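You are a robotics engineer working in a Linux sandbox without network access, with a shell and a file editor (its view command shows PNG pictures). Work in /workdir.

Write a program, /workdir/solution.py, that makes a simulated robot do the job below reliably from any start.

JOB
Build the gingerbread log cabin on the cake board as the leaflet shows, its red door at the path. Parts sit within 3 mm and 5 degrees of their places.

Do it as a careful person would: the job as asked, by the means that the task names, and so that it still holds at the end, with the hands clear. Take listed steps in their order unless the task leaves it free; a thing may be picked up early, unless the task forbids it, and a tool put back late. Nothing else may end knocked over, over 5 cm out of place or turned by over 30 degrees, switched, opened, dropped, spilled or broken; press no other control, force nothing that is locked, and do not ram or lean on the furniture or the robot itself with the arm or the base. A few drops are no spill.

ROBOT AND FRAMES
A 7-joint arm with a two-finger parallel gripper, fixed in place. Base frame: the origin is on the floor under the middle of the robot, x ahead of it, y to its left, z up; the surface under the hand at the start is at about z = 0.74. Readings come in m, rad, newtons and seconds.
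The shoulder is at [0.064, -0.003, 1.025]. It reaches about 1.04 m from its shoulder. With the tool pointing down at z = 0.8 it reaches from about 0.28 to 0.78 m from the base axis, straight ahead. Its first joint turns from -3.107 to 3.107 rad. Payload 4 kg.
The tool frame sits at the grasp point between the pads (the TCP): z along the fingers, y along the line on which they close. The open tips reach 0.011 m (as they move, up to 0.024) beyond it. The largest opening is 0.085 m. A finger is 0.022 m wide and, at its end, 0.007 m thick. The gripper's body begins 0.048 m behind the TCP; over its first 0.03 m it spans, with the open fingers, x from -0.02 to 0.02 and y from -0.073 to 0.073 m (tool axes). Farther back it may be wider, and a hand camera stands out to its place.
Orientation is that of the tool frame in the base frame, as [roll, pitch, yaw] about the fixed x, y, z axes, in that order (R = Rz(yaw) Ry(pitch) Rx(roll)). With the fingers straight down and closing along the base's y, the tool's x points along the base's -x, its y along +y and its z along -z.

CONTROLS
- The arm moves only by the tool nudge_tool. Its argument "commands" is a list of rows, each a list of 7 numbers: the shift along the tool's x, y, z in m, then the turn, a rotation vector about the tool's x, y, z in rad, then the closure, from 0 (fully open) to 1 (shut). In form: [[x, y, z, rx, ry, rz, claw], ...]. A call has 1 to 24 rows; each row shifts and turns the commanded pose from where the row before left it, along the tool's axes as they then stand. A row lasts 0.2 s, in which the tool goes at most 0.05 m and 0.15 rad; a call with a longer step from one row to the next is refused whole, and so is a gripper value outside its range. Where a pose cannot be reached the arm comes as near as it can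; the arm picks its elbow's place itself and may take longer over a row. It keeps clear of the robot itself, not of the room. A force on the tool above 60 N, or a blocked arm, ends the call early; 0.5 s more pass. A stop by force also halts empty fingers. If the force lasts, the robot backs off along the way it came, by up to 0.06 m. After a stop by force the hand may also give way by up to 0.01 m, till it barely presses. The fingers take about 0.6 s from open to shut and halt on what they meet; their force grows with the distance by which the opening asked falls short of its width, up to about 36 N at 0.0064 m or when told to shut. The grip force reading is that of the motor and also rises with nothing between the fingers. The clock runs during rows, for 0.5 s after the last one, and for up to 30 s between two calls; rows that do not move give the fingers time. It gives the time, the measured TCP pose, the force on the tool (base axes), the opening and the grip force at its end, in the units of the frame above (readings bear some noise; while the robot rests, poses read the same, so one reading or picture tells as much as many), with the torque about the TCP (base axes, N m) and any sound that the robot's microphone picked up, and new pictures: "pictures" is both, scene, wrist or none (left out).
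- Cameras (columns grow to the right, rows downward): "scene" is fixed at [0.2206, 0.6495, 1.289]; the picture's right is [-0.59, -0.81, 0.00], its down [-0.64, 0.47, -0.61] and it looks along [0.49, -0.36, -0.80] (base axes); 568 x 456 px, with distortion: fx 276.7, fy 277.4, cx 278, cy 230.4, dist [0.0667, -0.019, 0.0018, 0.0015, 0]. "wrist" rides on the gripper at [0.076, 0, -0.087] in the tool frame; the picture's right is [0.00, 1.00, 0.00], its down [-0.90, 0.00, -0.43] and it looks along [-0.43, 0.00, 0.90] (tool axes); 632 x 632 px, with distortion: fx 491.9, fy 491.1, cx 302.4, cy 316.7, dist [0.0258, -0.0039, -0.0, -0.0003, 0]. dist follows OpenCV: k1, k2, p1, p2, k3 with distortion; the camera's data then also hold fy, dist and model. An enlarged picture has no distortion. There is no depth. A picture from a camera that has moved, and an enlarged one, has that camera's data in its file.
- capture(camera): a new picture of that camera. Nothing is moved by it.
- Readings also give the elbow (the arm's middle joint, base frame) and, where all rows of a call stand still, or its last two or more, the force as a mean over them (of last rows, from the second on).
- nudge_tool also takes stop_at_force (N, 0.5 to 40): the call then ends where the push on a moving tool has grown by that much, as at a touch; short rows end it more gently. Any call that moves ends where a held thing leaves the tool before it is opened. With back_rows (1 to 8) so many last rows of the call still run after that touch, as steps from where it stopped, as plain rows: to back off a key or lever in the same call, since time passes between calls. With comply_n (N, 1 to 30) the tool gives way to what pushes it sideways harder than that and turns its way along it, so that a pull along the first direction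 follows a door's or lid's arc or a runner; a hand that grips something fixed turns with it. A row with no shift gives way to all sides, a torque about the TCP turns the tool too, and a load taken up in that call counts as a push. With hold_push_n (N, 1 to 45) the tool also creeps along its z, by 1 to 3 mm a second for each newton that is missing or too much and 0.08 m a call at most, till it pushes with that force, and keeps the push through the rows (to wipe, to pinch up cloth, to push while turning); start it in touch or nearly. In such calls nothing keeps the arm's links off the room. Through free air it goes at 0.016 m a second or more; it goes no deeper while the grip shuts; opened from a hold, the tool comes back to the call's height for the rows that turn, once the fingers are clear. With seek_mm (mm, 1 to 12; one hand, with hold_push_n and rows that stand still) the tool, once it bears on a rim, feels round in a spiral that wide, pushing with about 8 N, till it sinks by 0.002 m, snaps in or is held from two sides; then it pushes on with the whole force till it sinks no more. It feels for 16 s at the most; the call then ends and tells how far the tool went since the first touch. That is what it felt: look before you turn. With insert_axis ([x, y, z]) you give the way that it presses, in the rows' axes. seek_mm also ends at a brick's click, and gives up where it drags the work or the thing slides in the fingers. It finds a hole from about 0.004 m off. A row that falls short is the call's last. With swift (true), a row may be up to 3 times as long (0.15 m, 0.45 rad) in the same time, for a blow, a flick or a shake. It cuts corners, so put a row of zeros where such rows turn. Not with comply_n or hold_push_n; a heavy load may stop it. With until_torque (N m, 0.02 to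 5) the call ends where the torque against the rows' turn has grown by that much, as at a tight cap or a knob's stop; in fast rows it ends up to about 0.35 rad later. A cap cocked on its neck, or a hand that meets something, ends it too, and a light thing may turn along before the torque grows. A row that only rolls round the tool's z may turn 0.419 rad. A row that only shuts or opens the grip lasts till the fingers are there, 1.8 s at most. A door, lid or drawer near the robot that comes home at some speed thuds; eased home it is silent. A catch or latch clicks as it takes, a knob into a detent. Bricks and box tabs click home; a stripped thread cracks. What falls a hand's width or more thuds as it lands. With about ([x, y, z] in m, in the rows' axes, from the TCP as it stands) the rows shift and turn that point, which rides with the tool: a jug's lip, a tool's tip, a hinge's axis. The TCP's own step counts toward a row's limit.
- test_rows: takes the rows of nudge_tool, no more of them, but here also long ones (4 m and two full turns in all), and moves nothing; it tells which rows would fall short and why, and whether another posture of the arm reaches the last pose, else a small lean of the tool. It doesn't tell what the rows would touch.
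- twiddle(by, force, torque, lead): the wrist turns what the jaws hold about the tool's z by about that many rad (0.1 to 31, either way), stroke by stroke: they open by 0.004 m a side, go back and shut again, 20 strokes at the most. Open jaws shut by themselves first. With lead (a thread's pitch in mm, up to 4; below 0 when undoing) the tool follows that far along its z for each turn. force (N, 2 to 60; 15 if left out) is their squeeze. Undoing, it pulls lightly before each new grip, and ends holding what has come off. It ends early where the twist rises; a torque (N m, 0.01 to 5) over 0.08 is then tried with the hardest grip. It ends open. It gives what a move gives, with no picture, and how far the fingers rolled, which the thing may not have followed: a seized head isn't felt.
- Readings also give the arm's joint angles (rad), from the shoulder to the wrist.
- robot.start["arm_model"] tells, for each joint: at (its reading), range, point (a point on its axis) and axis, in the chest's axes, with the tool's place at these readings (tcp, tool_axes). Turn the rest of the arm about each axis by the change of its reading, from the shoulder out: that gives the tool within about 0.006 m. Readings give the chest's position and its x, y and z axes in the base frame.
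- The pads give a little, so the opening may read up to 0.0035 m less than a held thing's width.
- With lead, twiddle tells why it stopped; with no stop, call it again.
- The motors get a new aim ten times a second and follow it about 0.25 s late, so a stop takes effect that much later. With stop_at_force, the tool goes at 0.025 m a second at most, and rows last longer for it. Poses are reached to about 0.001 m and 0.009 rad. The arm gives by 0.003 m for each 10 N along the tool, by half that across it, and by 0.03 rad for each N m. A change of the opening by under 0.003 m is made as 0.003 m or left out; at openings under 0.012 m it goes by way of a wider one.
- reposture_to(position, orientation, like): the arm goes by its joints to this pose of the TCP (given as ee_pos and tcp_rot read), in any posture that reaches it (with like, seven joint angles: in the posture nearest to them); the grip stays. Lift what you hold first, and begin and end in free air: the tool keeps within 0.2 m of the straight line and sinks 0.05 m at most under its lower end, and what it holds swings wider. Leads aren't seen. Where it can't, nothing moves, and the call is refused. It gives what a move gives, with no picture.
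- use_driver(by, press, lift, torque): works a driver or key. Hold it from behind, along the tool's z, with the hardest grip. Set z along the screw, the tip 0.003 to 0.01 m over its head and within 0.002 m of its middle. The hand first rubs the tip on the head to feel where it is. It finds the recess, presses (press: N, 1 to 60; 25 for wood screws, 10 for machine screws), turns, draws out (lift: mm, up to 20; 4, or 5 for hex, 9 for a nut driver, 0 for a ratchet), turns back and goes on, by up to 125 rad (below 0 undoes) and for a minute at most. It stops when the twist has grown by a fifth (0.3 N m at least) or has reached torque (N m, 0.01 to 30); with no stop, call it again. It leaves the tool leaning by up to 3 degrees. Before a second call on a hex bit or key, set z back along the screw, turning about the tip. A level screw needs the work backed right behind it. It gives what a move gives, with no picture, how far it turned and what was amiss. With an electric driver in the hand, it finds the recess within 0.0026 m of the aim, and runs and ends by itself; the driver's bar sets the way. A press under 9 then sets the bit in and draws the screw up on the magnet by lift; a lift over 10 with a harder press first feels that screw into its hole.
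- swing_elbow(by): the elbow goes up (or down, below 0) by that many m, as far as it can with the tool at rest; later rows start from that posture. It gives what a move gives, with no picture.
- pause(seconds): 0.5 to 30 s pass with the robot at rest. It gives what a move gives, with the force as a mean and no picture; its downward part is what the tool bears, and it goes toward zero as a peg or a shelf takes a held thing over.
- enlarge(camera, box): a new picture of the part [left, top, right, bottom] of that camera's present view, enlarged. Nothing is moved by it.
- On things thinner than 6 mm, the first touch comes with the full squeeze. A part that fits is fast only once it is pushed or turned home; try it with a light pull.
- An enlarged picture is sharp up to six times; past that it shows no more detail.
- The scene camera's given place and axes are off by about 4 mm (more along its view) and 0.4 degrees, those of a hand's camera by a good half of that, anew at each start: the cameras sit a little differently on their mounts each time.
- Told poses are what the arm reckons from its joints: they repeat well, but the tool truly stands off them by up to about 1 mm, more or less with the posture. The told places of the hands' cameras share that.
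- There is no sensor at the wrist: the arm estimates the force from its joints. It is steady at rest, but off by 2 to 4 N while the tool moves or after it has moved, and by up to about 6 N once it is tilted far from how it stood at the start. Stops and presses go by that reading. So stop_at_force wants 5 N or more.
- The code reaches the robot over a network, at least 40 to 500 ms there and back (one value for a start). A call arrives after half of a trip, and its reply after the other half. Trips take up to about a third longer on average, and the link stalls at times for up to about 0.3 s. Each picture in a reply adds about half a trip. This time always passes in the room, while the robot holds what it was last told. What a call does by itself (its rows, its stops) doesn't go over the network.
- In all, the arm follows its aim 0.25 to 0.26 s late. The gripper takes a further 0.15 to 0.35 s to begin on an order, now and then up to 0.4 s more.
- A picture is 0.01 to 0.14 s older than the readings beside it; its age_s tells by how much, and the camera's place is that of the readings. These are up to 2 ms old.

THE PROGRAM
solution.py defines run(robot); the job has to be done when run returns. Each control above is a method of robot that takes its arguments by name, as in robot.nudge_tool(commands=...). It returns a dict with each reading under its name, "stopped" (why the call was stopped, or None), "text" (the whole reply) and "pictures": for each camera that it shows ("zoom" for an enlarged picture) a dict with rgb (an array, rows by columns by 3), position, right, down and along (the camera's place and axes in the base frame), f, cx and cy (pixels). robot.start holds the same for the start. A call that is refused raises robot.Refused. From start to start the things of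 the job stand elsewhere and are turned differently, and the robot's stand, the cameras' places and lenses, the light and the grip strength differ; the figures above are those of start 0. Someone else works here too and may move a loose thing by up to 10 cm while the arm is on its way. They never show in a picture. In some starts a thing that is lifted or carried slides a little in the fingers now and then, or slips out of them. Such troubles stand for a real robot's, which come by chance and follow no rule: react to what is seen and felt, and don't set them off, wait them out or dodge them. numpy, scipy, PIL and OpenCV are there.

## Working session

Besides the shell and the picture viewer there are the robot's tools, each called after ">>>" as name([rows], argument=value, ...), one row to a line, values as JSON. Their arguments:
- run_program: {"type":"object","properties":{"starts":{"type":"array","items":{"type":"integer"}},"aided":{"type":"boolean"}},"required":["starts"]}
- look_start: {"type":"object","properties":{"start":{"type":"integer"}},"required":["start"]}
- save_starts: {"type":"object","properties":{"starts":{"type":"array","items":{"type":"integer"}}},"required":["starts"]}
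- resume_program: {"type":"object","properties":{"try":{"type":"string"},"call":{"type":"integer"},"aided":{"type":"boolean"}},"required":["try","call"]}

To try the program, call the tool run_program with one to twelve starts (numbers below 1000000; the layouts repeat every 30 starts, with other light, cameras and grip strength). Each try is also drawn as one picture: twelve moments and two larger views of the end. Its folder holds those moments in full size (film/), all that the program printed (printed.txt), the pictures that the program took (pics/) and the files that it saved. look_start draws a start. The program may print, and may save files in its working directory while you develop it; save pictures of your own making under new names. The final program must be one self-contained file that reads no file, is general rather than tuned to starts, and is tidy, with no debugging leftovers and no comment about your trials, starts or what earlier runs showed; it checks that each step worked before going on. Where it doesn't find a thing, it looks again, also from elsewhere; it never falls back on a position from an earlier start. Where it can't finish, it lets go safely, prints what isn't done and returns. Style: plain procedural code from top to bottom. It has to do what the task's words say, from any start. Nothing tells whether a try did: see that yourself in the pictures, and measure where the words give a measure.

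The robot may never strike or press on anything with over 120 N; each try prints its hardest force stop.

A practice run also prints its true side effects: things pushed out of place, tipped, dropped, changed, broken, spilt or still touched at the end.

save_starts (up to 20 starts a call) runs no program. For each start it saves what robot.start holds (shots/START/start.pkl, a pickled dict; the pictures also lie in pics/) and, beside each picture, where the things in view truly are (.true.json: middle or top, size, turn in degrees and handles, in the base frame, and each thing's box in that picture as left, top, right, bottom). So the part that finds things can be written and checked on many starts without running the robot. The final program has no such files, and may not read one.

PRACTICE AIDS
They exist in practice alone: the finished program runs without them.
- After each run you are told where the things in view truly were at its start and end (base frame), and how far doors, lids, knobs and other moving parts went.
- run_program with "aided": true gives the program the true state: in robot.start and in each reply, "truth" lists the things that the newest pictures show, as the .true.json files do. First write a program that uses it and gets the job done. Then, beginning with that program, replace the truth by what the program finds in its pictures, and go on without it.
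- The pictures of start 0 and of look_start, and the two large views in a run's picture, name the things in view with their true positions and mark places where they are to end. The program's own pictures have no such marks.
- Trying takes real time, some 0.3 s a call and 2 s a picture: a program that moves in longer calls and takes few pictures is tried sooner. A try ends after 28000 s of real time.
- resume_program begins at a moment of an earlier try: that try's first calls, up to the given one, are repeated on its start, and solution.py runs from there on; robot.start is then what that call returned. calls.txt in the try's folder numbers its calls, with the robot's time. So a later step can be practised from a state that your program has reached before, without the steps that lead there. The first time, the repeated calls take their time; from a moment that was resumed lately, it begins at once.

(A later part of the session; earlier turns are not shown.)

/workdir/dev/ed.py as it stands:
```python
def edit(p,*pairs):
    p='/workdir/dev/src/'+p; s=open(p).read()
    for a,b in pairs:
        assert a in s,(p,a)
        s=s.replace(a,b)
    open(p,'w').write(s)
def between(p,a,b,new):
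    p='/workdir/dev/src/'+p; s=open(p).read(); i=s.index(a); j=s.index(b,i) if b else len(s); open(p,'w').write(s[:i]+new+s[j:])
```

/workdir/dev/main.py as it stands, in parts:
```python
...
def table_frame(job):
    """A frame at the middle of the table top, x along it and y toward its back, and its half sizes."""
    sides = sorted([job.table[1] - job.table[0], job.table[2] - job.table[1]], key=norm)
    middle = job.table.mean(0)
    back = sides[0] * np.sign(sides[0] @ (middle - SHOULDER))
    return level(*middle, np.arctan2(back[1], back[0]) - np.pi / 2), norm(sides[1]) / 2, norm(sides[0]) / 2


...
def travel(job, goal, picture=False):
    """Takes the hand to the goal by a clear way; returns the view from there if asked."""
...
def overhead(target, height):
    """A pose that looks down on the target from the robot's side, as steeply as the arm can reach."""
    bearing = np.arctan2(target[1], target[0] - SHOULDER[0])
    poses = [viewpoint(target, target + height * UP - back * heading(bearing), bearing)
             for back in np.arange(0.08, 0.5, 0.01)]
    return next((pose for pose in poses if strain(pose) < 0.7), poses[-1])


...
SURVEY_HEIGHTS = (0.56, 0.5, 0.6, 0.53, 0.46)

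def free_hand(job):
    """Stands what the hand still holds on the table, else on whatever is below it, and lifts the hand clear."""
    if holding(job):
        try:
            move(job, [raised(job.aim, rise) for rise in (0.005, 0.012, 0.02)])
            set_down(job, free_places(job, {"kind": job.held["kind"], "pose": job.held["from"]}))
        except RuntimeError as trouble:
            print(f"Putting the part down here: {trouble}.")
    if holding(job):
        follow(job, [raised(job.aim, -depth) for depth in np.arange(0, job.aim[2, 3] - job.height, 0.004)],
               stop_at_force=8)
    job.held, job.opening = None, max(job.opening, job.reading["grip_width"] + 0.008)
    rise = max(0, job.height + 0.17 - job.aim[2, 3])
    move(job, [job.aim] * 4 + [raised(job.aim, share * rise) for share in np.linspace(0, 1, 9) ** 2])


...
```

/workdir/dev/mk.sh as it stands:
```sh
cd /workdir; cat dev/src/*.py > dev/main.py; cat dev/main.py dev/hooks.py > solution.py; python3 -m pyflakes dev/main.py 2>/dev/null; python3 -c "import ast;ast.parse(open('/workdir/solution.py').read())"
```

>>> run_program(starts=[102,103,105,106,107,108,109], aided=false)

```text
start 102: the program ran to its end; ended at 288 s after 104 calls; force stops 0; side effects: none; picture: runs/031_start102/film.png
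truly, at the start (base frame, m): cake board middle [0.566, 0.221, 0.764], turned -31.0 degrees; door log middle [0.386, 0.365, 0.754], turned -44.0 degrees; long log middle [0.71, -0.072, 0.754], turned 135.0 degrees; short log middle [0.317, 0.514, 0.754], turned 31.0 degrees; window log middle [0.333, 0.333, 0.754], turned -46.0 degrees; short log middle [0.89, 0.007, 0.754], turned -130.0 degrees; window log middle [0.427, 0.466, 0.754], turned -170.0 degrees; cabin roof middle [0.735, 0.067, 0.784], turned -34.0 degrees; cabin leaflet middle [0.735, 0.323, 0.888], turned -42.0 degrees
truly, at the end (base frame, m): cake board middle [0.566, 0.221, 0.764], turned -31.0 degrees; door log middle [0.548, 0.191, 0.766], turned 149.0 degrees; long log middle [0.585, 0.253, 0.766], turned 149.0 degrees; short log middle [0.523, 0.247, 0.78], turned 60.0 degrees; window log middle [0.548, 0.191, 0.794], turned 149.0 degrees; short log middle [0.609, 0.197, 0.78], turned -120.0 degrees; window log middle [0.584, 0.252, 0.794], turned 150.0 degrees; cabin roof middle [0.567, 0.222, 0.838], turned -30.0 degrees; cabin leaflet middle [0.735, 0.323, 0.888], turned -42.0 degrees
The cabin is built.

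start 103: the program ran to its end; ended at 443 s after 139 calls; force stops 0; side effects: none; picture: runs/031_start103/film.png
truly, at the start (base frame, m): cake board middle [0.573, 0.128, 0.764], turned 122.0 degrees; door log middle [0.36, 0.328, 0.754], turned -38.0 degrees; long log middle [0.711, -0.082, 0.754], turned -29.0 degrees; short log middle [0.211, 0.381, 0.754], turned -9.0 degrees; window log middle [0.33, 0.264, 0.754], turned -26.0 degrees; short log middle [0.954, 0.044, 0.754], turned 178.0 degrees; window log middle [0.469, 0.396, 0.754], turned 143.0 degrees; cabin roof middle [0.803, -0.007, 0.784], turned -36.0 degrees; cabin leaflet middle [0.689, 0.312, 0.888], turned -45.0 degrees
truly, at the end (base frame, m): cake board middle [0.573, 0.128, 0.764], turned 122.0 degrees; door log middle [0.604, 0.147, 0.766], turned -59.0 degrees; long log middle [0.543, 0.109, 0.766], turned -59.0 degrees; window log middle [0.543, 0.109, 0.794], turned -58.0 degrees; short log middle [0.547, 0.171, 0.78], turned -148.0 degrees; window log middle [0.604, 0.146, 0.794], turned 122.0 degrees; cabin roof middle [0.574, 0.127, 0.838], turned -58.0 degrees; cabin leaflet middle [0.689, 0.312, 0.888], turned -45.0 degrees
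Looking again: things round the short part are not where they were.
The cabin is built.

start 105: the program ran to its end; ended at 332 s after 112 calls; force stops 0; side effects: none; picture: runs/031_start105/film.png
truly, at the start (base frame, m): cake board middle [0.611, 0.28, 0.764], turned -50.0 degrees; door log middle [0.41, 0.443, 0.754], turned -33.0 degrees; long log middle [0.693, 0.02, 0.754], turned -54.0 degrees; short log middle [0.312, 0.603, 0.754], turned -43.0 degrees; window log middle [0.367, 0.378, 0.754], turned -19.0 degrees; short log middle [0.847, -0.039, 0.754], turned 32.0 degrees; window log middle [0.436, 0.516, 0.754], turned 116.0 degrees; cabin roof middle [0.759, 0.131, 0.784], turned 140.0 degrees
truly, at the end (base frame, m): cake board middle [0.611, 0.28, 0.764], turned -50.0 degrees; door log middle [0.583, 0.257, 0.766], turned 130.0 degrees; short log middle [0.579, 0.318, 0.78], turned -140.0 degrees; window log middle [0.585, 0.257, 0.794], turned 130.0 degrees; short log middle [0.643, 0.242, 0.78], turned 40.0 degrees; window log middle [0.639, 0.302, 0.794], turned -50.0 degrees; cabin roof middle [0.612, 0.28, 0.838], turned 130.0 degrees; cabin leaflet middle [0.737, 0.402, 0.888], turned -46.0 degrees
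The cabin is built.

start 106: the program ran to its end; ended at 320 s after 106 calls; force stops 0; side effects: none; picture: runs/031_start106/film.png
truly, at the start (base frame, m): cake board middle [0.61, 0.25, 0.764], turned -48.0 degrees; door log middle [0.439, 0.392, 0.754], turned -43.0 degrees; long log middle [0.702, 0.011, 0.754], turned -46.0 degrees; short log middle [0.424, 0.573, 0.754], turned 26.0 degrees; window log middle [0.396, 0.362, 0.754], turned -49.0 degrees; short log middle [0.904, -0.057, 0.754], turned -164.0 degrees; window log middle [0.469, 0.445, 0.754], turned -45.0 degrees; cabin roof middle [0.83, 0.086, 0.784], turned -38.0 degrees
truly, at the end (base frame, m): cake board middle [0.61, 0.25, 0.764], turned -48.0 degrees; door log middle [0.584, 0.226, 0.766], turned 132.0 degrees; long log middle [0.637, 0.274, 0.766], turned 132.0 degrees; short log middle [0.577, 0.287, 0.78], turned 42.0 degrees; window log middle [0.584, 0.226, 0.794], turned 132.0 degrees; short log middle [0.643, 0.213, 0.78], turned -138.0 degrees; window log middle [0.637, 0.273, 0.794], turned 132.0 degrees; cabin roof middle [0.611, 0.249, 0.838], turned -48.0 degrees; cabin leaflet middle [0.745, 0.398, 0.888], turned -45.0 degrees
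The cabin is built.

start 107: the program ran to its end; ended at 292 s after 107 calls; force stops 0; side effects: none; picture: runs/031_start107/film.png
truly, at the start (base frame, m): cake board middle [0.514, 0.322, 0.764], turned -45.0 degrees; door log middle [0.298, 0.454, 0.754], turned -56.0 degrees; long log middle [0.501, 0.157, 0.754], turned -37.0 degrees; short log middle [0.199, 0.578, 0.754], turned -97.0 degrees; window log middle [0.268, 0.395, 0.754], turned -53.0 degrees; short log middle [0.751, 0.0, 0.754], turned -121.0 degrees; window log middle [0.331, 0.644, 0.754], turned 23.0 degrees; cabin roof middle [0.687, 0.131, 0.784], turned 46.0 degrees
truly, at the end (base frame, m): cake board middle [0.514, 0.322, 0.764], turned -45.0 degrees; door log middle [0.488, 0.297, 0.766], turned 135.0 degrees; long log middle [0.539, 0.348, 0.766], turned 136.0 degrees; short log middle [0.478, 0.357, 0.78], turned -135.0 degrees; window log middle [0.539, 0.347, 0.794], turned 135.0 degrees; window log middle [0.489, 0.296, 0.794], turned -45.0 degrees; cabin roof middle [0.514, 0.321, 0.838], turned -45.0 degrees; cabin leaflet middle [0.646, 0.432, 0.888], turned -44.0 degrees
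The cabin is built.

start 108: the program ran to its end; ended at 391 s after 141 calls; force stops 0; side effects: none; picture: runs/031_start108/film.png
truly, at the start (base frame, m): cake board middle [0.501, 0.31, 0.764], turned -52.0 degrees; door log middle [0.296, 0.426, 0.754], turned 122.0 degrees; long log middle [0.619, 0.097, 0.754], turned 130.0 degrees; short log middle [0.191, 0.558, 0.754], turned -157.0 degrees; window log middle [0.198, 0.419, 0.754], turned -36.0 degrees; short log middle [0.836, 0.073, 0.754], turned -134.0 degrees; window log middle [0.306, 0.61, 0.754], turned -50.0 degrees; cabin roof middle [0.726, 0.131, 0.784], turned -39.0 degrees
truly, at the end (base frame, m): cake board middle [0.501, 0.31, 0.764], turned -52.0 degrees; window log middle [0.529, 0.331, 0.794], turned 128.0 degrees; cabin roof middle [0.501, 0.31, 0.838], turned -52.0 degrees; cabin leaflet middle [0.62, 0.451, 0.888], turned -43.0 degrees
Looking again: a move ended early: stopped in row 6: the held thing left the tool; the commanded pose is now the measured one.
The cabin is built.

start 109: the program ran to its end; ended at 305 s after 109 calls; force stops 0; side effects: none; picture: runs/031_start109/film.png
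truly, at the start (base frame, m): cake board middle [0.531, 0.339, 0.764], turned -32.0 degrees; door log middle [0.361, 0.49, 0.754], turned -56.0 degrees; long log middle [0.639, 0.108, 0.754], turned -43.0 degrees; short log middle [0.238, 0.548, 0.754], turned 11.0 degrees; window log middle [0.316, 0.429, 0.754], turned 142.0 degrees; short log middle [0.781, -0.011, 0.754], turned 50.0 degrees; window log middle [0.41, 0.639, 0.754], turned 160.0 degrees; cabin roof middle [0.756, 0.159, 0.784], turned -33.0 degrees
truly, at the end (base frame, m): cake board middle [0.531, 0.339, 0.764], turned -32.0 degrees; door log middle [0.513, 0.309, 0.766], turned 148.0 degrees; long log middle [0.55, 0.371, 0.766], turned 148.0 degrees; short log middle [0.489, 0.367, 0.78], turned 58.0 degrees; window log middle [0.549, 0.371, 0.794], turned -32.0 degrees; window log middle [0.513, 0.311, 0.794], turned 148.0 degrees; cabin roof middle [0.531, 0.341, 0.838], turned -32.0 degrees; cabin leaflet middle [0.665, 0.469, 0.888], turned -46.0 degrees
The cabin is built.
```

View /workdir/runs/031_start108/film.png

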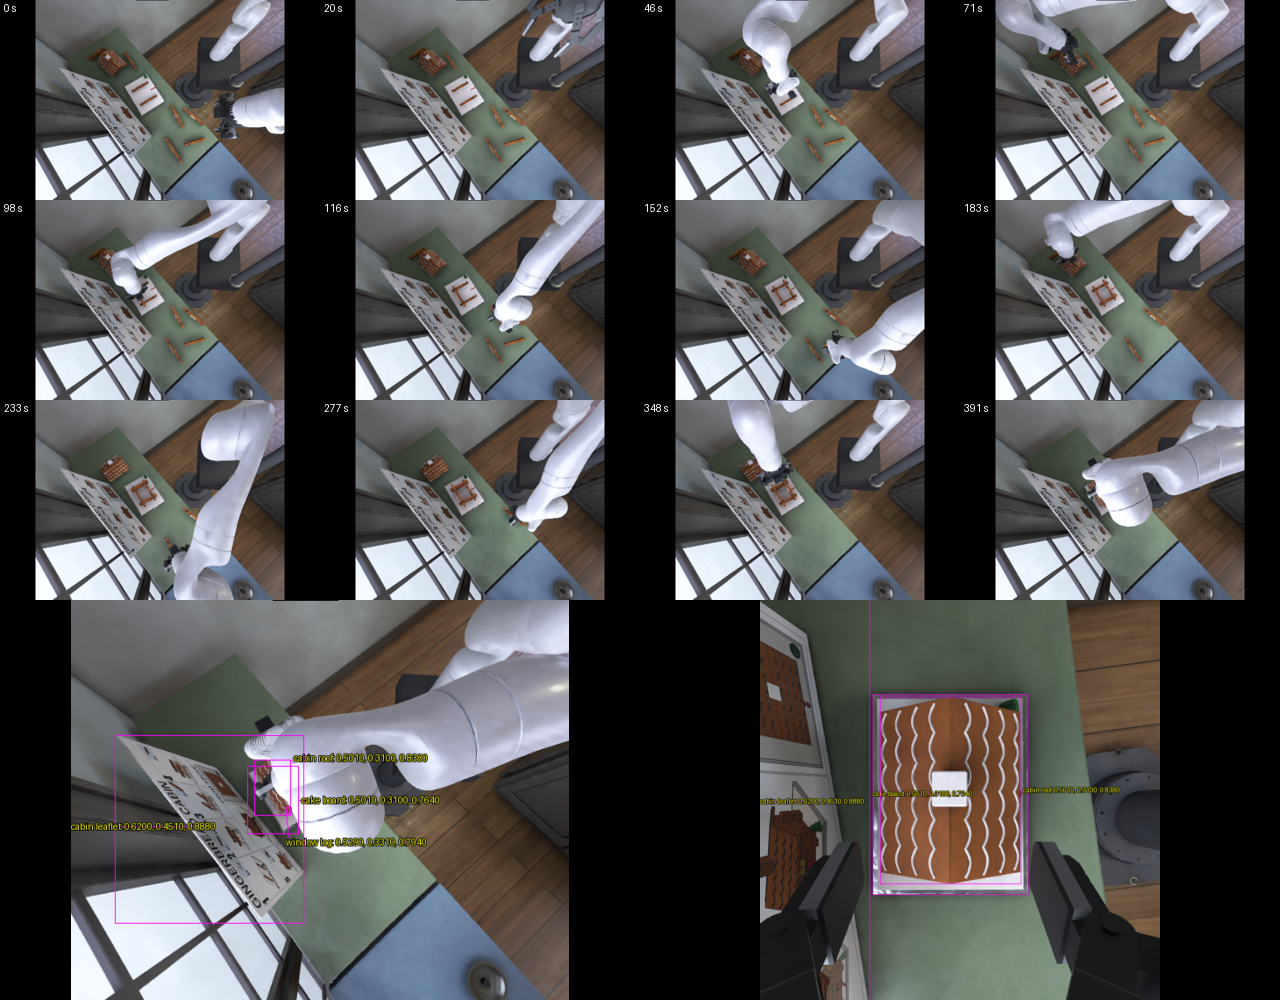

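```bash
cd /workdir && ls runs/031_start108 runs/031_start108/film; ls runs/031_start108/pics | tail -5; cat dev/ends.py; cat dev/final.py
```

```text
runs/031_start108:
calls.txt
film
film.png
pics
printed.txt
solution.py

runs/031_start108/film:
00_0s.png
01_20s.png
02_46s.png
03_71s.png
04_98s.png
05_116s.png
06_152s.png
07_183s.png
08_233s.png
09_277s.png
10_348s.png
11_391s.png
166_wrist.png
170_wrist.json
170_wrist.png
176_wrist.json
176_wrist.png
import sys,cv2,glob,numpy as np
ims=[]
for r in sys.argv[1:]:
    f=sorted(glob.glob(f'/workdir/runs/{r}/pics/*wrist.png'))[-2]; im=cv2.resize(cv2.imread(f),(400,400)); cv2.putText(im,r,(5,20),0,.6,(255,255,0),2); ims.append(im)
while len(ims)%3: ims.append(ims[0]*0)
cv2.imwrite('/workdir/dev/a.png',np.vstack([np.hstack(ims[i:i+3]) for i in range(0,len(ims),3)]))
"""final.py runs... : offsets of the built parts from their places, from the last truth seen of each"""
import sys,pickle,numpy as np
np.set_printoptions(precision=1,suppress=True,linewidth=200)
for run in sys.argv[1:]:
    f=open(run+'/rec.pkl','rb'); T=[]
    try:
        while 1:
            n,k,r=pickle.load(f)
            if r.get('truth'): t=r['truth']; T.append(t['things'] if isinstance(t,dict) else t)
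    except EOFError: pass
    if not T: continue
    B=[x for t in T for x in t if x['name']=='cake board'][-1]; a=np.radians(B['yaw']); R=np.array([[np.cos(a),np.sin(a)],[-np.sin(a),np.cos(a)]])
    slots=[(0,36,766),(0,-36,766),(-50,0,780),(50,0,780),(0,36,794),(0,-36,794),(0,0,838)]; off=[None]*7
    for t in T[-4:]:
        for x in t:
            p=np.r_[R@(np.array(x['centre'][:2])-B['centre'][:2]),x['centre'][2]]*1000
            for i,s in enumerate(slots):
                if np.linalg.norm(p-s)<8 and x['name']!='cake board': off[i]=p-s
    if off[6] is None: print(run[5:],'no roof'); continue
    m=lambda i,j:np.mean([o for o in off[i:j] if o is not None],0)[:2]
    print(run[5:],'levels',m(0,2),m(2,4),m(4,6),off[6][:2],'max',round(max(np.linalg.norm(o) for o in off if o is not None),1))
```

```bash
cd /workdir && python3 - <<'E'
import sys
sys.path.insert(0,'/workdir/dev')
from ed import *
edit('i_run.py',('''    try:
        free_hand(job)
    except (RuntimeError, robot.Refused) as trouble:
        print(f"The hand may''','''    try:
        free_hand(job)
        if job.board is not None:
            travel(job, overhead(table_frame(job)[0][:3, 3], SURVEY_HEIGHTS[0]))
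    except (RuntimeError, robot.Refused) as trouble:
        print(f"The hand may'''))
E
sh dev/mk.sh && cp dev/main.py solution.py && tail -32 solution.py
cat > dev/chk.py <<'E'
"""chk.py < reply text: offsets of the parts from their places, from the 'truly, at the end' lines"""
import sys,re,numpy as np
np.set_printoptions(precision=1,suppress=True,linewidth=200)
slots=[('long log',0,36,766,0),('door log',0,-36,766,0),('short log',-50,0,780,90),('short log',50,0,780,90),('window log',0,36,794,0),('window log',0,-36,794,0),('cabin roof',0,0,838,0)]
for line in sys.stdin:
    if ':' not in line: continue
    tag=line.split()[0]
    T=[(n.strip(),np.array([float(x),float(y),float(z)])*1000,float(t)) for n,x,y,z,t in re.findall(r'([a-z ]+) middle \[([-\d.]+), ([-\d.]+), ([-\d.]+)\], turned ([-\d.]+)',line)]
    B=[t for t in T if t[0]=='cake board'][0]; a=np.radians(B[2]); R=np.array([[np.cos(a),np.sin(a)],[-np.sin(a),np.cos(a)]])
    out=[];ang=[]
    for n,x,y,z,t in slots:
        c=[(np.linalg.norm(np.r_[R@(p[:2]-B[1][:2]),p[2]]-(x,y,z)),abs((u-B[2]-t+90)%180-90)) for m,p,u in T if m==n]
        c=min(c) if c else None
        out.append('  - ' if c is None or c[0]>30 else '%4.1f'%c[0]); ang.append(0 if c is None or c[0]>30 else c[1])
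    print(tag,'mm',' '.join(out),'max deg',max(ang))
E
```

```text
               stop_at_force=8)
    job.held, job.opening = None, max(job.opening, job.reading["grip_width"] + 0.008)
    rise = max(0, job.height + 0.17 - job.aim[2, 3])
    move(job, [job.aim] * 4 + [raised(job.aim, share * rise) for share in np.linspace(0, 1, 9) ** 2])


def run(robot):
    """Builds the cabin, looking over the table anew after each setback."""
    start = tool_pose(robot.start)
    job = types.SimpleNamespace(robot=robot, reading=robot.start, tool=start, aim=start, opening=FULL_OPENING,
                                mount=told_mount(robot.start), calibrated=False, height=0.74,
                                table=None, leaflet=None, board=None, parts=[], belied=[], held=None, built=0)
    setbacks = [0] * len(PLAN)
    while job.built < len(PLAN) and setbacks[job.built] < len(SURVEY_HEIGHTS):
        try:
            free_hand(job)
            survey(job, SURVEY_HEIGHTS[setbacks[job.built]])
            while job.built < len(PLAN):
                build_on(job)
        except (RuntimeError, robot.Refused) as trouble:
            print(f"Looking again: {trouble}.")
            setbacks[min(job.built, len(PLAN) - 1)] += 1
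    try:
        free_hand(job)
        if job.board is not None:
            travel(job, overhead(table_frame(job)[0][:3, 3], SURVEY_HEIGHTS[0]))
    except (RuntimeError, robot.Refused) as trouble:
        print(f"The hand may not be clear: {trouble}.")
    if job.built < len(PLAN):
        print("Not done; still to be built on:", ", ".join(kind for kind, _ in PLAN[job.built:]))
    else:
        print("The cabin is built.")
```

>>> run_program(starts=[120,121,122,123,124,125,126,127,128,129,133,138], aided=false)

```text
start 120: the program ran to its end; ended at 306 s after 111 calls; force stops 0; side effects: none; picture: runs/032_start120/film.png
truly, at the start (base frame, m): cake board middle [0.574, 0.313, 0.764], turned -55.0 degrees; door log middle [0.384, 0.454, 0.754], turned -41.0 degrees; long log middle [0.642, 0.079, 0.754], turned 119.0 degrees; short log middle [0.35, 0.587, 0.754], turned -12.0 degrees; window log middle [0.326, 0.429, 0.754], turned -45.0 degrees; short log middle [0.829, 0.049, 0.754], turned 64.0 degrees; window log middle [0.459, 0.502, 0.754], turned 161.0 degrees; cabin roof middle [0.745, 0.169, 0.784], turned 37.0 degrees; cabin leaflet middle [0.712, 0.43, 0.888], turned -45.0 degrees
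truly, at the end (base frame, m): cake board middle [0.574, 0.314, 0.764], turned -55.0 degrees; door log middle [0.545, 0.292, 0.766], turned 125.0 degrees; long log middle [0.603, 0.334, 0.766], turned -55.0 degrees; short log middle [0.545, 0.354, 0.78], turned -145.0 degrees; window log middle [0.602, 0.333, 0.794], turned 125.0 degrees; short log middle [0.602, 0.272, 0.78], turned 35.0 degrees; window log middle [0.544, 0.293, 0.794], turned -55.0 degrees; cabin roof middle [0.573, 0.313, 0.838], turned -55.0 degrees; cabin leaflet middle [0.712, 0.43, 0.888], turned -45.0 degrees
The cabin is built.

start 121: the program ran to its end; ended at 330 s after 115 calls; force stops 0; side effects: none; picture: runs/032_start121/film.png
truly, at the start (base frame, m): cake board middle [0.529, 0.349, 0.764], turned -50.0 degrees; door log middle [0.343, 0.534, 0.754], turned -47.0 degrees; long log middle [0.645, 0.083, 0.754], turned 138.0 degrees; short log middle [0.203, 0.566, 0.754], turned 6.0 degrees; window log middle [0.295, 0.47, 0.754], turned -20.0 degrees; short log middle [0.785, 0.001, 0.754], turned -10.0 degrees; window log middle [0.38, 0.625, 0.754], turned 87.0 degrees; cabin roof middle [0.72, 0.175, 0.784], turned -22.0 degrees; cabin leaflet middle [0.68, 0.466, 0.888], turned -45.0 degrees
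truly, at the end (base frame, m): cake board middle [0.529, 0.349, 0.764], turned -50.0 degrees; door log middle [0.501, 0.326, 0.766], turned 130.0 degrees; long log middle [0.557, 0.372, 0.766], turned -50.0 degrees; short log middle [0.496, 0.387, 0.78], turned 40.0 degrees; window log middle [0.555, 0.372, 0.794], turned 130.0 degrees; window log middle [0.501, 0.326, 0.794], turned -50.0 degrees; cabin roof middle [0.528, 0.35, 0.838], turned 130.0 degrees; cabin leaflet middle [0.68, 0.466, 0.888], turned -45.0 degrees
The cabin is built.

start 122: the program ran to its end; ended at 302 s after 105 calls; force stops 0; side effects: none; picture: runs/032_start122/film.png
truly, at the start (base frame, m): cake board middle [0.562, 0.239, 0.764], turned -52.0 degrees; door log middle [0.452, 0.406, 0.754], turned -168.0 degrees; long log middle [0.659, 0.037, 0.754], turned -33.0 degrees; short log middle [0.307, 0.594, 0.754], turned 1.0 degrees; window log middle [0.284, 0.425, 0.754], turned -56.0 degrees; short log middle [0.771, -0.098, 0.754], turned 165.0 degrees; window log middle [0.416, 0.565, 0.754], turned -116.0 degrees; cabin roof middle [0.837, 0.027, 0.784], turned 137.0 degrees; inner lid middle [-0.015, 0.728, 0.747], turned -45.0 degrees
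truly, at the end (base frame, m): cake board middle [0.562, 0.239, 0.764], turned -52.0 degrees; short log middle [0.531, 0.279, 0.78], turned 37.0 degrees; window log middle [0.59, 0.26, 0.794], turned 127.0 degrees; window log middle [0.534, 0.217, 0.794], turned 127.0 degrees; cabin roof middle [0.562, 0.239, 0.838], turned 127.0 degrees; cabin leaflet middle [0.677, 0.398, 0.888], turned -45.0 degrees
The cabin is built.

start 123: the program ran to its end; ended at 308 s after 103 calls; force stops 0; side effects: none; picture: runs/032_start123/film.png
truly, at the start (base frame, m): cake board middle [0.703, 0.282, 0.764], turned -44.0 degrees; door log middle [0.383, 0.458, 0.754], turned -122.0 degrees; long log middle [0.749, 0.021, 0.754], turned 121.0 degrees; short log middle [0.491, 0.552, 0.754], turned -163.0 degrees; window log middle [0.483, 0.386, 0.754], turned -23.0 degrees; short log middle [0.963, 0.142, 0.754], turned -9.0 degrees; window log middle [0.567, 0.445, 0.754], turned -48.0 degrees; cabin roof middle [0.842, 0.09, 0.784], turned 139.0 degrees
truly, at the end (base frame, m): cake board middle [0.703, 0.282, 0.764], turned -44.0 degrees; door log middle [0.678, 0.256, 0.766], turned 136.0 degrees; long log middle [0.728, 0.307, 0.766], turned 136.0 degrees; short log middle [0.668, 0.316, 0.78], turned -134.0 degrees; window log middle [0.728, 0.307, 0.794], turned -44.0 degrees; window log middle [0.679, 0.256, 0.794], turned 136.0 degrees; cabin roof middle [0.704, 0.281, 0.838], turned 136.0 degrees; cabin leaflet middle [0.825, 0.396, 0.888], turned -45.0 degrees
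The cabin is built.

start 124: the program ran to its end; ended at 415 s after 139 calls; force stops 0; side effects: none; picture: runs/032_start124/film.png
truly, at the start (base frame, m): cake board middle [0.563, 0.218, 0.764], turned -40.0 degrees; door log middle [0.379, 0.39, 0.754], turned -56.0 degrees; long log middle [0.693, 0.039, 0.754], turned 132.0 degrees; short log middle [0.316, 0.541, 0.754], turned -133.0 degrees; window log middle [0.341, 0.332, 0.754], turned -30.0 degrees; short log middle [0.913, 0.025, 0.754], turned 54.0 degrees; window log middle [0.436, 0.435, 0.754], turned 114.0 degrees; cabin roof middle [0.81, 0.084, 0.784], turned -38.0 degrees; cabin leaflet middle [0.649, 0.396, 0.888], turned -43.0 degrees
truly, at the end (base frame, m): cake board middle [0.563, 0.218, 0.764], turned -40.0 degrees; door log middle [0.539, 0.19, 0.766], turned 140.0 degrees; short log middle [0.524, 0.25, 0.78], turned -130.0 degrees; short log middle [0.601, 0.186, 0.78], turned 50.0 degrees; window log middle [0.54, 0.19, 0.794], turned -40.0 degrees; cabin roof middle [0.562, 0.217, 0.838], turned -40.0 degrees; cabin leaflet middle [0.649, 0.396, 0.888], turned -43.0 degrees
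Looking again: a move ended early: stopped in row 5: the held thing left the tool; the commanded pose is now the measured one.
The cabin is built.

start 125: the program ran to its end; ended at 328 s after 111 calls; force stops 0; side effects: none; picture: runs/032_start125/film.png
truly, at the start (base frame, m): cake board middle [0.501, 0.299, 0.764], turned -40.0 degrees; door log middle [0.316, 0.417, 0.754], turned -24.0 degrees; long log middle [0.524, 0.093, 0.754], turned -35.0 degrees; short log middle [0.334, 0.56, 0.754], turned -143.0 degrees; window log middle [0.198, 0.432, 0.754], turned 140.0 degrees; short log middle [0.766, -0.003, 0.754], turned 112.0 degrees; window log middle [0.458, 0.608, 0.754], turned 105.0 degrees; cabin roof middle [0.675, 0.139, 0.784], turned 21.0 degrees; cabin leaflet middle [0.683, 0.384, 0.888], turned -47.0 degrees
truly, at the end (base frame, m): cake board middle [0.501, 0.299, 0.764], turned -40.0 degrees; door log middle [0.478, 0.271, 0.766], turned 140.0 degrees; long log middle [0.524, 0.327, 0.766], turned 140.0 degrees; short log middle [0.462, 0.33, 0.78], turned -130.0 degrees; window log middle [0.523, 0.325, 0.794], turned -40.0 degrees; window log middle [0.479, 0.27, 0.794], turned -40.0 degrees; cabin roof middle [0.501, 0.298, 0.838], turned -40.0 degrees; cabin leaflet middle [0.683, 0.384, 0.888], turned -47.0 degrees
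The cabin is built.

start 126: the program ran to its end; ended at 318 s after 105 calls; force stops 0; side effects: none; picture: runs/032_start126/film.png
truly, at the start (base frame, m): cake board middle [0.531, 0.214, 0.764], turned -41.0 degrees; door log middle [0.337, 0.333, 0.754], turned -50.0 degrees; long log middle [0.634, 0.011, 0.754], turned 148.0 degrees; short log middle [0.203, 0.504, 0.754], turned -103.0 degrees; window log middle [0.266, 0.35, 0.754], turned -48.0 degrees; short log middle [0.837, -0.028, 0.754], turned 10.0 degrees; window log middle [0.338, 0.396, 0.754], turned -38.0 degrees; cabin roof middle [0.723, 0.078, 0.784], turned -46.0 degrees; cabin leaflet middle [0.631, 0.373, 0.888], turned -44.0 degrees
truly, at the end (base frame, m): cake board middle [0.531, 0.214, 0.764], turned -41.0 degrees; door log middle [0.508, 0.187, 0.766], turned 139.0 degrees; long log middle [0.555, 0.242, 0.766], turned -41.0 degrees; short log middle [0.493, 0.247, 0.78], turned -131.0 degrees; window log middle [0.508, 0.188, 0.794], turned 139.0 degrees; window log middle [0.554, 0.241, 0.794], turned 139.0 degrees; cabin roof middle [0.531, 0.214, 0.838], turned -41.0 degrees; cabin leaflet middle [0.631, 0.373, 0.888], turned -44.0 degrees
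The cabin is built.

start 127: the program ran to its end; ended at 294 s after 102 calls; force stops 0; side effects: none; picture: runs/032_start127/film.png
truly, at the start (base frame, m): cake board middle [0.651, 0.23, 0.764], turned 151.0 degrees; door log middle [0.459, 0.427, 0.754], turned -54.0 degrees; long log middle [0.772, -0.005, 0.754], turned -44.0 degrees; short log middle [0.399, 0.59, 0.754], turned 105.0 degrees; window log middle [0.384, 0.381, 0.754], turned -46.0 degrees; short log middle [0.883, -0.078, 0.754], turned -96.0 degrees; window log middle [0.534, 0.553, 0.754], turned 29.0 degrees; cabin roof middle [0.934, 0.086, 0.784], turned 141.0 degrees
truly, at the end (base frame, m): cake board middle [0.652, 0.23, 0.764], turned 151.0 degrees; door log middle [0.669, 0.262, 0.766], turned 151.0 degrees; long log middle [0.635, 0.199, 0.766], turned -28.0 degrees; short log middle [0.696, 0.207, 0.78], turned 61.0 degrees; window log middle [0.636, 0.199, 0.794], turned 151.0 degrees; short log middle [0.609, 0.254, 0.78], turned -118.0 degrees; window log middle [0.67, 0.261, 0.794], turned -29.0 degrees; cabin roof middle [0.653, 0.23, 0.838], turned 151.0 degrees; cabin leaflet middle [0.748, 0.394, 0.888], turned -45.0 degrees
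The cabin is built.

start 128: the program ran to its end; ended at 339 s after 113 calls; force stops 0; side effects: none; picture: runs/032_start128/film.png
truly, at the start (base frame, m): cake board middle [0.63, 0.203, 0.764], turned -47.0 degrees; door log middle [0.447, 0.362, 0.754], turned 117.0 degrees; long log middle [0.717, -0.005, 0.754], turned -63.0 degrees; short log middle [0.338, 0.458, 0.754], turned 87.0 degrees; window log middle [0.39, 0.282, 0.754], turned -11.0 degrees; short log middle [0.839, -0.091, 0.754], turned 139.0 degrees; window log middle [0.525, 0.524, 0.754], turned 162.0 degrees; cabin roof middle [0.939, 0.005, 0.784], turned 106.0 degrees
truly, at the end (base frame, m): cake board middle [0.63, 0.203, 0.764], turned -47.0 degrees; door log middle [0.604, 0.178, 0.766], turned -47.0 degrees; long log middle [0.656, 0.228, 0.766], turned 133.0 degrees; short log middle [0.595, 0.239, 0.78], turned 43.0 degrees; window log middle [0.656, 0.227, 0.794], turned 133.0 degrees; window log middle [0.603, 0.177, 0.794], turned 133.0 degrees; cabin roof middle [0.629, 0.202, 0.838], turned 133.0 degrees; cabin leaflet middle [0.748, 0.324, 0.888], turned -45.0 degrees
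The cabin is built.

start 129: the program ran to its end; ended at 307 s after 100 calls; force stops 0; side effects: none; picture: runs/032_start129/film.png
truly, at the start (base frame, m): cake board middle [0.525, 0.281, 0.764], turned -132.0 degrees; door log middle [0.344, 0.456, 0.754], turned -50.0 degrees; long log middle [0.588, 0.082, 0.754], turned -38.0 degrees; short log middle [0.33, 0.626, 0.754], turned -136.0 degrees; window log middle [0.305, 0.392, 0.754], turned 144.0 degrees; short log middle [0.756, -0.052, 0.754], turned -150.0 degrees; window log middle [0.462, 0.564, 0.754], turned -153.0 degrees; cabin roof middle [0.743, 0.089, 0.784], turned -133.0 degrees; cabin leaflet middle [0.677, 0.394, 0.888], turned -45.0 degrees
truly, at the end (base frame, m): cake board middle [0.525, 0.281, 0.764], turned -132.0 degrees; door log middle [0.499, 0.305, 0.766], turned -132.0 degrees; long log middle [0.552, 0.257, 0.766], turned 48.0 degrees; window log middle [0.551, 0.257, 0.794], turned 48.0 degrees; short log middle [0.492, 0.244, 0.78], turned 137.0 degrees; window log middle [0.499, 0.305, 0.794], turned 48.0 degrees; cabin roof middle [0.525, 0.281, 0.838], turned -132.0 degrees; cabin leaflet middle [0.677, 0.394, 0.888], turned -45.0 degrees
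The cabin is built.

start 133: the program ran to its end; ended at 362 s after 124 calls; force stops 0; side effects: none; picture: runs/032_start133/film.png
truly, at the start (base frame, m): cake board middle [0.573, 0.128, 0.764], turned 122.0 degrees; door log middle [0.36, 0.328, 0.754], turned -38.0 degrees; long log middle [0.711, -0.082, 0.754], turned -29.0 degrees; short log middle [0.211, 0.381, 0.754], turned -9.0 degrees; window log middle [0.33, 0.264, 0.754], turned -26.0 degrees; short log middle [0.954, 0.044, 0.754], turned 178.0 degrees; window log middle [0.469, 0.396, 0.754], turned 143.0 degrees; cabin roof middle [0.803, -0.007, 0.784], turned -36.0 degrees
truly, at the end (base frame, m): cake board middle [0.573, 0.128, 0.764], turned 122.0 degrees; door log middle [0.603, 0.147, 0.766], turned -59.0 degrees; long log middle [0.542, 0.109, 0.766], turned -59.0 degrees; window log middle [0.542, 0.109, 0.794], turned -59.0 degrees; short log middle [0.546, 0.17, 0.78], turned -149.0 degrees; window log middle [0.603, 0.146, 0.794], turned 121.0 degrees; cabin roof middle [0.572, 0.128, 0.838], turned -59.0 degrees; cabin leaflet middle [0.689, 0.312, 0.888], turned -45.0 degrees
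The cabin is built.

start 138: the program ran to its end; ended at 345 s after 126 calls; force stops 0; side effects: none; picture: runs/032_start138/film.png
truly, at the start (base frame, m): cake board middle [0.501, 0.31, 0.764], turned -52.0 degrees; door log middle [0.296, 0.426, 0.754], turned 122.0 degrees; long log middle [0.619, 0.097, 0.754], turned 130.0 degrees; short log middle [0.191, 0.558, 0.754], turned -157.0 degrees; window log middle [0.198, 0.419, 0.754], turned -36.0 degrees; short log middle [0.836, 0.073, 0.754], turned -134.0 degrees; window log middle [0.306, 0.61, 0.754], turned -50.0 degrees; cabin roof middle [0.726, 0.131, 0.784], turned -39.0 degrees
truly, at the end (base frame, m): cake board middle [0.501, 0.31, 0.764], turned -52.0 degrees; door log middle [0.472, 0.288, 0.766], turned -52.0 degrees; long log middle [0.529, 0.332, 0.766], turned -52.0 degrees; short log middle [0.47, 0.349, 0.78], turned -142.0 degrees; window log middle [0.473, 0.287, 0.794], turned 128.0 degrees; window log middle [0.529, 0.33, 0.794], turned 128.0 degrees; cabin roof middle [0.501, 0.308, 0.838], turned 128.0 degrees; cabin leaflet middle [0.62, 0.451, 0.888], turned -43.0 degrees
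The cabin is built.
```

>>> run_program(starts=[20,21,22,23,24,25,26,27,28,29], aided=false)

```text
start 20: the program ran to its end; ended at 298 s after 109 calls; force stops 0; side effects: none; picture: runs/033_start20/film.png
truly, at the start (base frame, m): cake board middle [0.538, 0.277, 0.764], turned -46.0 degrees; door log middle [0.337, 0.452, 0.754], turned -37.0 degrees; long log middle [0.565, 0.065, 0.754], turned -47.0 degrees; short log middle [0.204, 0.507, 0.754], turned -29.0 degrees; window log middle [0.209, 0.422, 0.754], turned 132.0 degrees; short log middle [0.805, 0.012, 0.754], turned 17.0 degrees; window log middle [0.428, 0.532, 0.754], turned 12.0 degrees; cabin roof middle [0.697, 0.132, 0.784], turned -51.0 degrees; cabin leaflet middle [0.677, 0.385, 0.888], turned -46.0 degrees
truly, at the end (base frame, m): cake board middle [0.538, 0.277, 0.764], turned -46.0 degrees; door log middle [0.512, 0.252, 0.766], turned 134.0 degrees; long log middle [0.565, 0.302, 0.766], turned 134.0 degrees; short log middle [0.503, 0.313, 0.78], turned -136.0 degrees; window log middle [0.563, 0.302, 0.794], turned -46.0 degrees; window log middle [0.512, 0.252, 0.794], turned -46.0 degrees; cabin roof middle [0.538, 0.277, 0.838], turned -46.0 degrees; cabin leaflet middle [0.677, 0.385, 0.888], turned -46.0 degrees
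The cabin is built.

start 21: the program ran to its end; ended at 289 s after 107 calls; force stops 0; side effects: none; picture: runs/033_start21/film.png
truly, at the start (base frame, m): cake board middle [0.621, 0.27, 0.764], turned -43.0 degrees; door log middle [0.458, 0.4, 0.754], turned -69.0 degrees; long log middle [0.682, 0.04, 0.754], turned 162.0 degrees; short log middle [0.304, 0.51, 0.754], turned -176.0 degrees; window log middle [0.356, 0.379, 0.754], turned 159.0 degrees; short log middle [0.893, -0.043, 0.754], turned 44.0 degrees; window log middle [0.447, 0.562, 0.754], turned -113.0 degrees; cabin roof middle [0.805, 0.086, 0.784], turned -44.0 degrees
truly, at the end (base frame, m): cake board middle [0.621, 0.27, 0.764], turned -43.0 degrees; door log middle [0.596, 0.244, 0.766], turned 137.0 degrees; long log middle [0.645, 0.296, 0.766], turned -43.0 degrees; short log middle [0.583, 0.304, 0.78], turned -133.0 degrees; window log middle [0.644, 0.296, 0.794], turned -43.0 degrees; window log middle [0.596, 0.244, 0.794], turned 137.0 degrees; cabin roof middle [0.62, 0.27, 0.838], turned -43.0 degrees; cabin leaflet middle [0.725, 0.404, 0.888], turned -43.0 degrees
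The cabin is built.

start 22: the program ran to its end; ended at 319 s after 115 calls; force stops 0; side effects: none; picture: runs/033_start22/film.png
truly, at the start (base frame, m): cake board middle [0.672, 0.235, 0.764], turned -45.0 degrees; door log middle [0.469, 0.392, 0.754], turned -35.0 degrees; long log middle [0.766, 0.031, 0.754], turned -40.0 degrees; short log middle [0.363, 0.494, 0.754], turned 48.0 degrees; window log middle [0.406, 0.383, 0.754], turned 142.0 degrees; short log middle [0.943, -0.01, 0.754], turned 6.0 degrees; window log middle [0.494, 0.528, 0.754], turned -104.0 degrees; cabin roof middle [0.861, 0.092, 0.784], turned -46.0 degrees
truly, at the end (base frame, m): cake board middle [0.672, 0.235, 0.764], turned -45.0 degrees; door log middle [0.647, 0.21, 0.766], turned 135.0 degrees; long log middle [0.697, 0.261, 0.766], turned -45.0 degrees; short log middle [0.636, 0.271, 0.78], turned 45.0 degrees; window log middle [0.696, 0.261, 0.794], turned 135.0 degrees; window log middle [0.647, 0.211, 0.794], turned 135.0 degrees; cabin roof middle [0.672, 0.235, 0.838], turned 135.0 degrees; cabin leaflet middle [0.812, 0.389, 0.888], turned -46.0 degrees
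The cabin is built.

start 23: the program ran to its end; ended at 310 s after 116 calls; force stops 0; side effects: none; picture: runs/033_start23/film.png
truly, at the start (base frame, m): cake board middle [0.629, 0.346, 0.764], turned -45.0 degrees; door log middle [0.437, 0.442, 0.754], turned -43.0 degrees; long log middle [0.698, 0.13, 0.754], turned -57.0 degrees; short log middle [0.328, 0.543, 0.754], turned -21.0 degrees; window log middle [0.419, 0.377, 0.754], turned -46.0 degrees; short log middle [0.859, 0.051, 0.754], turned 40.0 degrees; window log middle [0.511, 0.523, 0.754], turned -51.0 degrees; cabin roof middle [0.822, 0.162, 0.784], turned -45.0 degrees
truly, at the end (base frame, m): cake board middle [0.629, 0.346, 0.764], turned -45.0 degrees; door log middle [0.603, 0.321, 0.766], turned 135.0 degrees; long log middle [0.654, 0.372, 0.766], turned 135.0 degrees; short log middle [0.594, 0.382, 0.78], turned -135.0 degrees; window log middle [0.654, 0.372, 0.794], turned 135.0 degrees; window log middle [0.604, 0.322, 0.794], turned 135.0 degrees; cabin roof middle [0.629, 0.347, 0.838], turned -45.0 degrees; cabin leaflet middle [0.712, 0.499, 0.888], turned -44.0 degrees
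The cabin is built.

start 24: the program ran to its end; ended at 324 s after 107 calls; force stops 0; side effects: none; picture: runs/033_start24/film.png
truly, at the start (base frame, m): cake board middle [0.519, 0.4, 0.764], turned -36.0 degrees; door log middle [0.373, 0.552, 0.754], turned -55.0 degrees; long log middle [0.628, 0.197, 0.754], turned -29.0 degrees; short log middle [0.201, 0.657, 0.754], turned 2.0 degrees; window log middle [0.313, 0.531, 0.754], turned 146.0 degrees; short log middle [0.783, 0.049, 0.754], turned -75.0 degrees; window log middle [0.401, 0.645, 0.754], turned -46.0 degrees; cabin roof middle [0.858, 0.196, 0.784], turned 165.0 degrees
truly, at the end (base frame, m): cake board middle [0.519, 0.401, 0.764], turned -36.0 degrees; short log middle [0.478, 0.429, 0.78], turned 55.0 degrees; window log middle [0.54, 0.429, 0.794], turned -35.0 degrees; window log middle [0.499, 0.371, 0.794], turned 145.0 degrees; cabin roof middle [0.52, 0.4, 0.838], turned 145.0 degrees; cabin leaflet middle [0.687, 0.519, 0.888], turned -48.0 degrees
The cabin is built.

start 25: the program ran to its end; ended at 387 s after 136 calls; force stops 0; side effects: none; picture: runs/033_start25/film.png
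truly, at the start (base frame, m): cake board middle [0.58, 0.247, 0.764], turned -55.0 degrees; door log middle [0.435, 0.399, 0.754], turned -30.0 degrees; long log middle [0.755, 0.051, 0.754], turned 150.0 degrees; short log middle [0.341, 0.51, 0.754], turned 145.0 degrees; window log middle [0.371, 0.374, 0.754], turned -53.0 degrees; short log middle [0.901, -0.014, 0.754], turned -44.0 degrees; window log middle [0.494, 0.465, 0.754], turned -59.0 degrees; cabin roof middle [0.886, 0.168, 0.784], turned -20.0 degrees; cabin leaflet middle [0.687, 0.432, 0.888], turned -48.0 degrees
truly, at the end (base frame, m): cake board middle [0.58, 0.247, 0.764], turned -55.0 degrees; door log middle [0.551, 0.226, 0.766], turned 125.0 degrees; long log middle [0.61, 0.267, 0.766], turned -55.0 degrees; short log middle [0.551, 0.287, 0.78], turned 35.0 degrees; window log middle [0.609, 0.266, 0.794], turned 125.0 degrees; short log middle [0.608, 0.205, 0.78], turned 35.0 degrees; window log middle [0.551, 0.226, 0.794], turned 125.0 degrees; cabin roof middle [0.58, 0.246, 0.838], turned -55.0 degrees; cabin leaflet middle [0.687, 0.432, 0.888], turned -48.0 degrees
Looking again: the roof part is out of reach.
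The cabin is built.

start 26: the program ran to its end; ended at 333 s after 120 calls; force stops 0; side effects: none; picture: runs/033_start26/film.png
truly, at the start (base frame, m): cake board middle [0.569, 0.244, 0.764], turned -53.0 degrees; door log middle [0.395, 0.407, 0.754], turned -35.0 degrees; long log middle [0.684, -0.015, 0.754], turned 145.0 degrees; short log middle [0.214, 0.472, 0.754], turned 120.0 degrees; window log middle [0.364, 0.343, 0.754], turned -26.0 degrees; short log middle [0.911, -0.013, 0.754], turned -169.0 degrees; window log middle [0.449, 0.462, 0.754], turned -28.0 degrees; cabin roof middle [0.729, 0.083, 0.784], turned -45.0 degrees
truly, at the end (base frame, m): cake board middle [0.569, 0.244, 0.764], turned -53.0 degrees; door log middle [0.54, 0.222, 0.766], turned 127.0 degrees; long log middle [0.597, 0.266, 0.766], turned -53.0 degrees; short log middle [0.538, 0.284, 0.78], turned 37.0 degrees; window log middle [0.54, 0.222, 0.794], turned 127.0 degrees; short log middle [0.598, 0.204, 0.78], turned -143.0 degrees; window log middle [0.597, 0.265, 0.794], turned 127.0 degrees; cabin roof middle [0.569, 0.243, 0.838], turned -53.0 degrees; cabin leaflet middle [0.712, 0.359, 0.888], turned -45.0 degrees
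The cabin is built.

start 27: the program ran to its end; ended at 305 s after 103 calls; force stops 0; side effects: none; picture: runs/033_start27/film.png
truly, at the start (base frame, m): cake board middle [0.57, 0.313, 0.764], turned 136.0 degrees; door log middle [0.389, 0.421, 0.754], turned -41.0 degrees; long log middle [0.757, -0.024, 0.754], turned -45.0 degrees; short log middle [0.283, 0.523, 0.754], turned -1.0 degrees; window log middle [0.331, 0.378, 0.754], turned 133.0 degrees; short log middle [0.84, 0.012, 0.754], turned -164.0 degrees; window log middle [0.436, 0.526, 0.754], turned 105.0 degrees; cabin roof middle [0.752, 0.154, 0.784], turned 41.0 degrees; cabin leaflet middle [0.712, 0.43, 0.888], turned -45.0 degrees
truly, at the end (base frame, m): cake board middle [0.57, 0.313, 0.764], turned 136.0 degrees; door log middle [0.595, 0.339, 0.766], turned -44.0 degrees; long log middle [0.545, 0.287, 0.766], turned -44.0 degrees; short log middle [0.606, 0.278, 0.78], turned 46.0 degrees; window log middle [0.595, 0.338, 0.794], turned 136.0 degrees; short log middle [0.534, 0.347, 0.78], turned -134.0 degrees; window log middle [0.545, 0.287, 0.794], turned 136.0 degrees; cabin roof middle [0.57, 0.312, 0.838], turned -44.0 degrees; cabin leaflet middle [0.712, 0.43, 0.888], turned -45.0 degrees
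The cabin is built.

start 28: the program ran to its end; ended at 278 s after 102 calls; force stops 0; side effects: none; picture: runs/033_start28/film.png
truly, at the start (base frame, m): cake board middle [0.618, 0.296, 0.764], turned -47.0 degrees; door log middle [0.419, 0.402, 0.754], turned -44.0 degrees; long log middle [0.642, 0.098, 0.754], turned 143.0 degrees; short log middle [0.256, 0.516, 0.754], turned -123.0 degrees; window log middle [0.447, 0.277, 0.754], turned 123.0 degrees; short log middle [0.832, -0.049, 0.754], turned -92.0 degrees; window log middle [0.414, 0.551, 0.754], turned -101.0 degrees; cabin roof middle [0.785, 0.12, 0.784], turned -48.0 degrees; inner lid middle [0.056, 0.728, 0.747], turned -45.0 degrees
truly, at the end (base frame, m): cake board middle [0.618, 0.296, 0.764], turned -47.0 degrees; short log middle [0.584, 0.332, 0.78], turned -136.0 degrees; window log middle [0.593, 0.271, 0.794], turned -46.0 degrees; window log middle [0.644, 0.32, 0.794], turned 134.0 degrees; cabin roof middle [0.619, 0.295, 0.838], turned -46.0 degrees; cabin leaflet middle [0.748, 0.394, 0.888], turned -45.0 degrees
The cabin is built.

start 29: the program ran to its end; ended at 293 s after 112 calls; force stops 0; side effects: none; picture: runs/033_start29/film.png
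truly, at the start (base frame, m): cake board middle [0.509, 0.284, 0.764], turned -42.0 degrees; door log middle [0.358, 0.431, 0.754], turned -45.0 degrees; long log middle [0.58, 0.065, 0.754], turned -40.0 degrees; short log middle [0.235, 0.536, 0.754], turned 37.0 degrees; window log middle [0.298, 0.385, 0.754], turned 132.0 degrees; short log middle [0.843, 0.097, 0.754], turned -140.0 degrees; window log middle [0.435, 0.59, 0.754], turned 21.0 degrees; cabin roof middle [0.7, 0.162, 0.784], turned -45.0 degrees; cabin leaflet middle [0.651, 0.424, 0.888], turned -43.0 degrees
truly, at the end (base frame, m): cake board middle [0.509, 0.284, 0.764], turned -42.0 degrees; door log middle [0.485, 0.257, 0.766], turned 138.0 degrees; long log middle [0.533, 0.311, 0.766], turned 138.0 degrees; short log middle [0.472, 0.317, 0.78], turned 48.0 degrees; window log middle [0.533, 0.311, 0.794], turned -42.0 degrees; window log middle [0.486, 0.257, 0.794], turned -42.0 degrees; cabin roof middle [0.509, 0.284, 0.838], turned -42.0 degrees; cabin leaflet middle [0.651, 0.424, 0.888], turned -43.0 degrees
The cabin is built.
```

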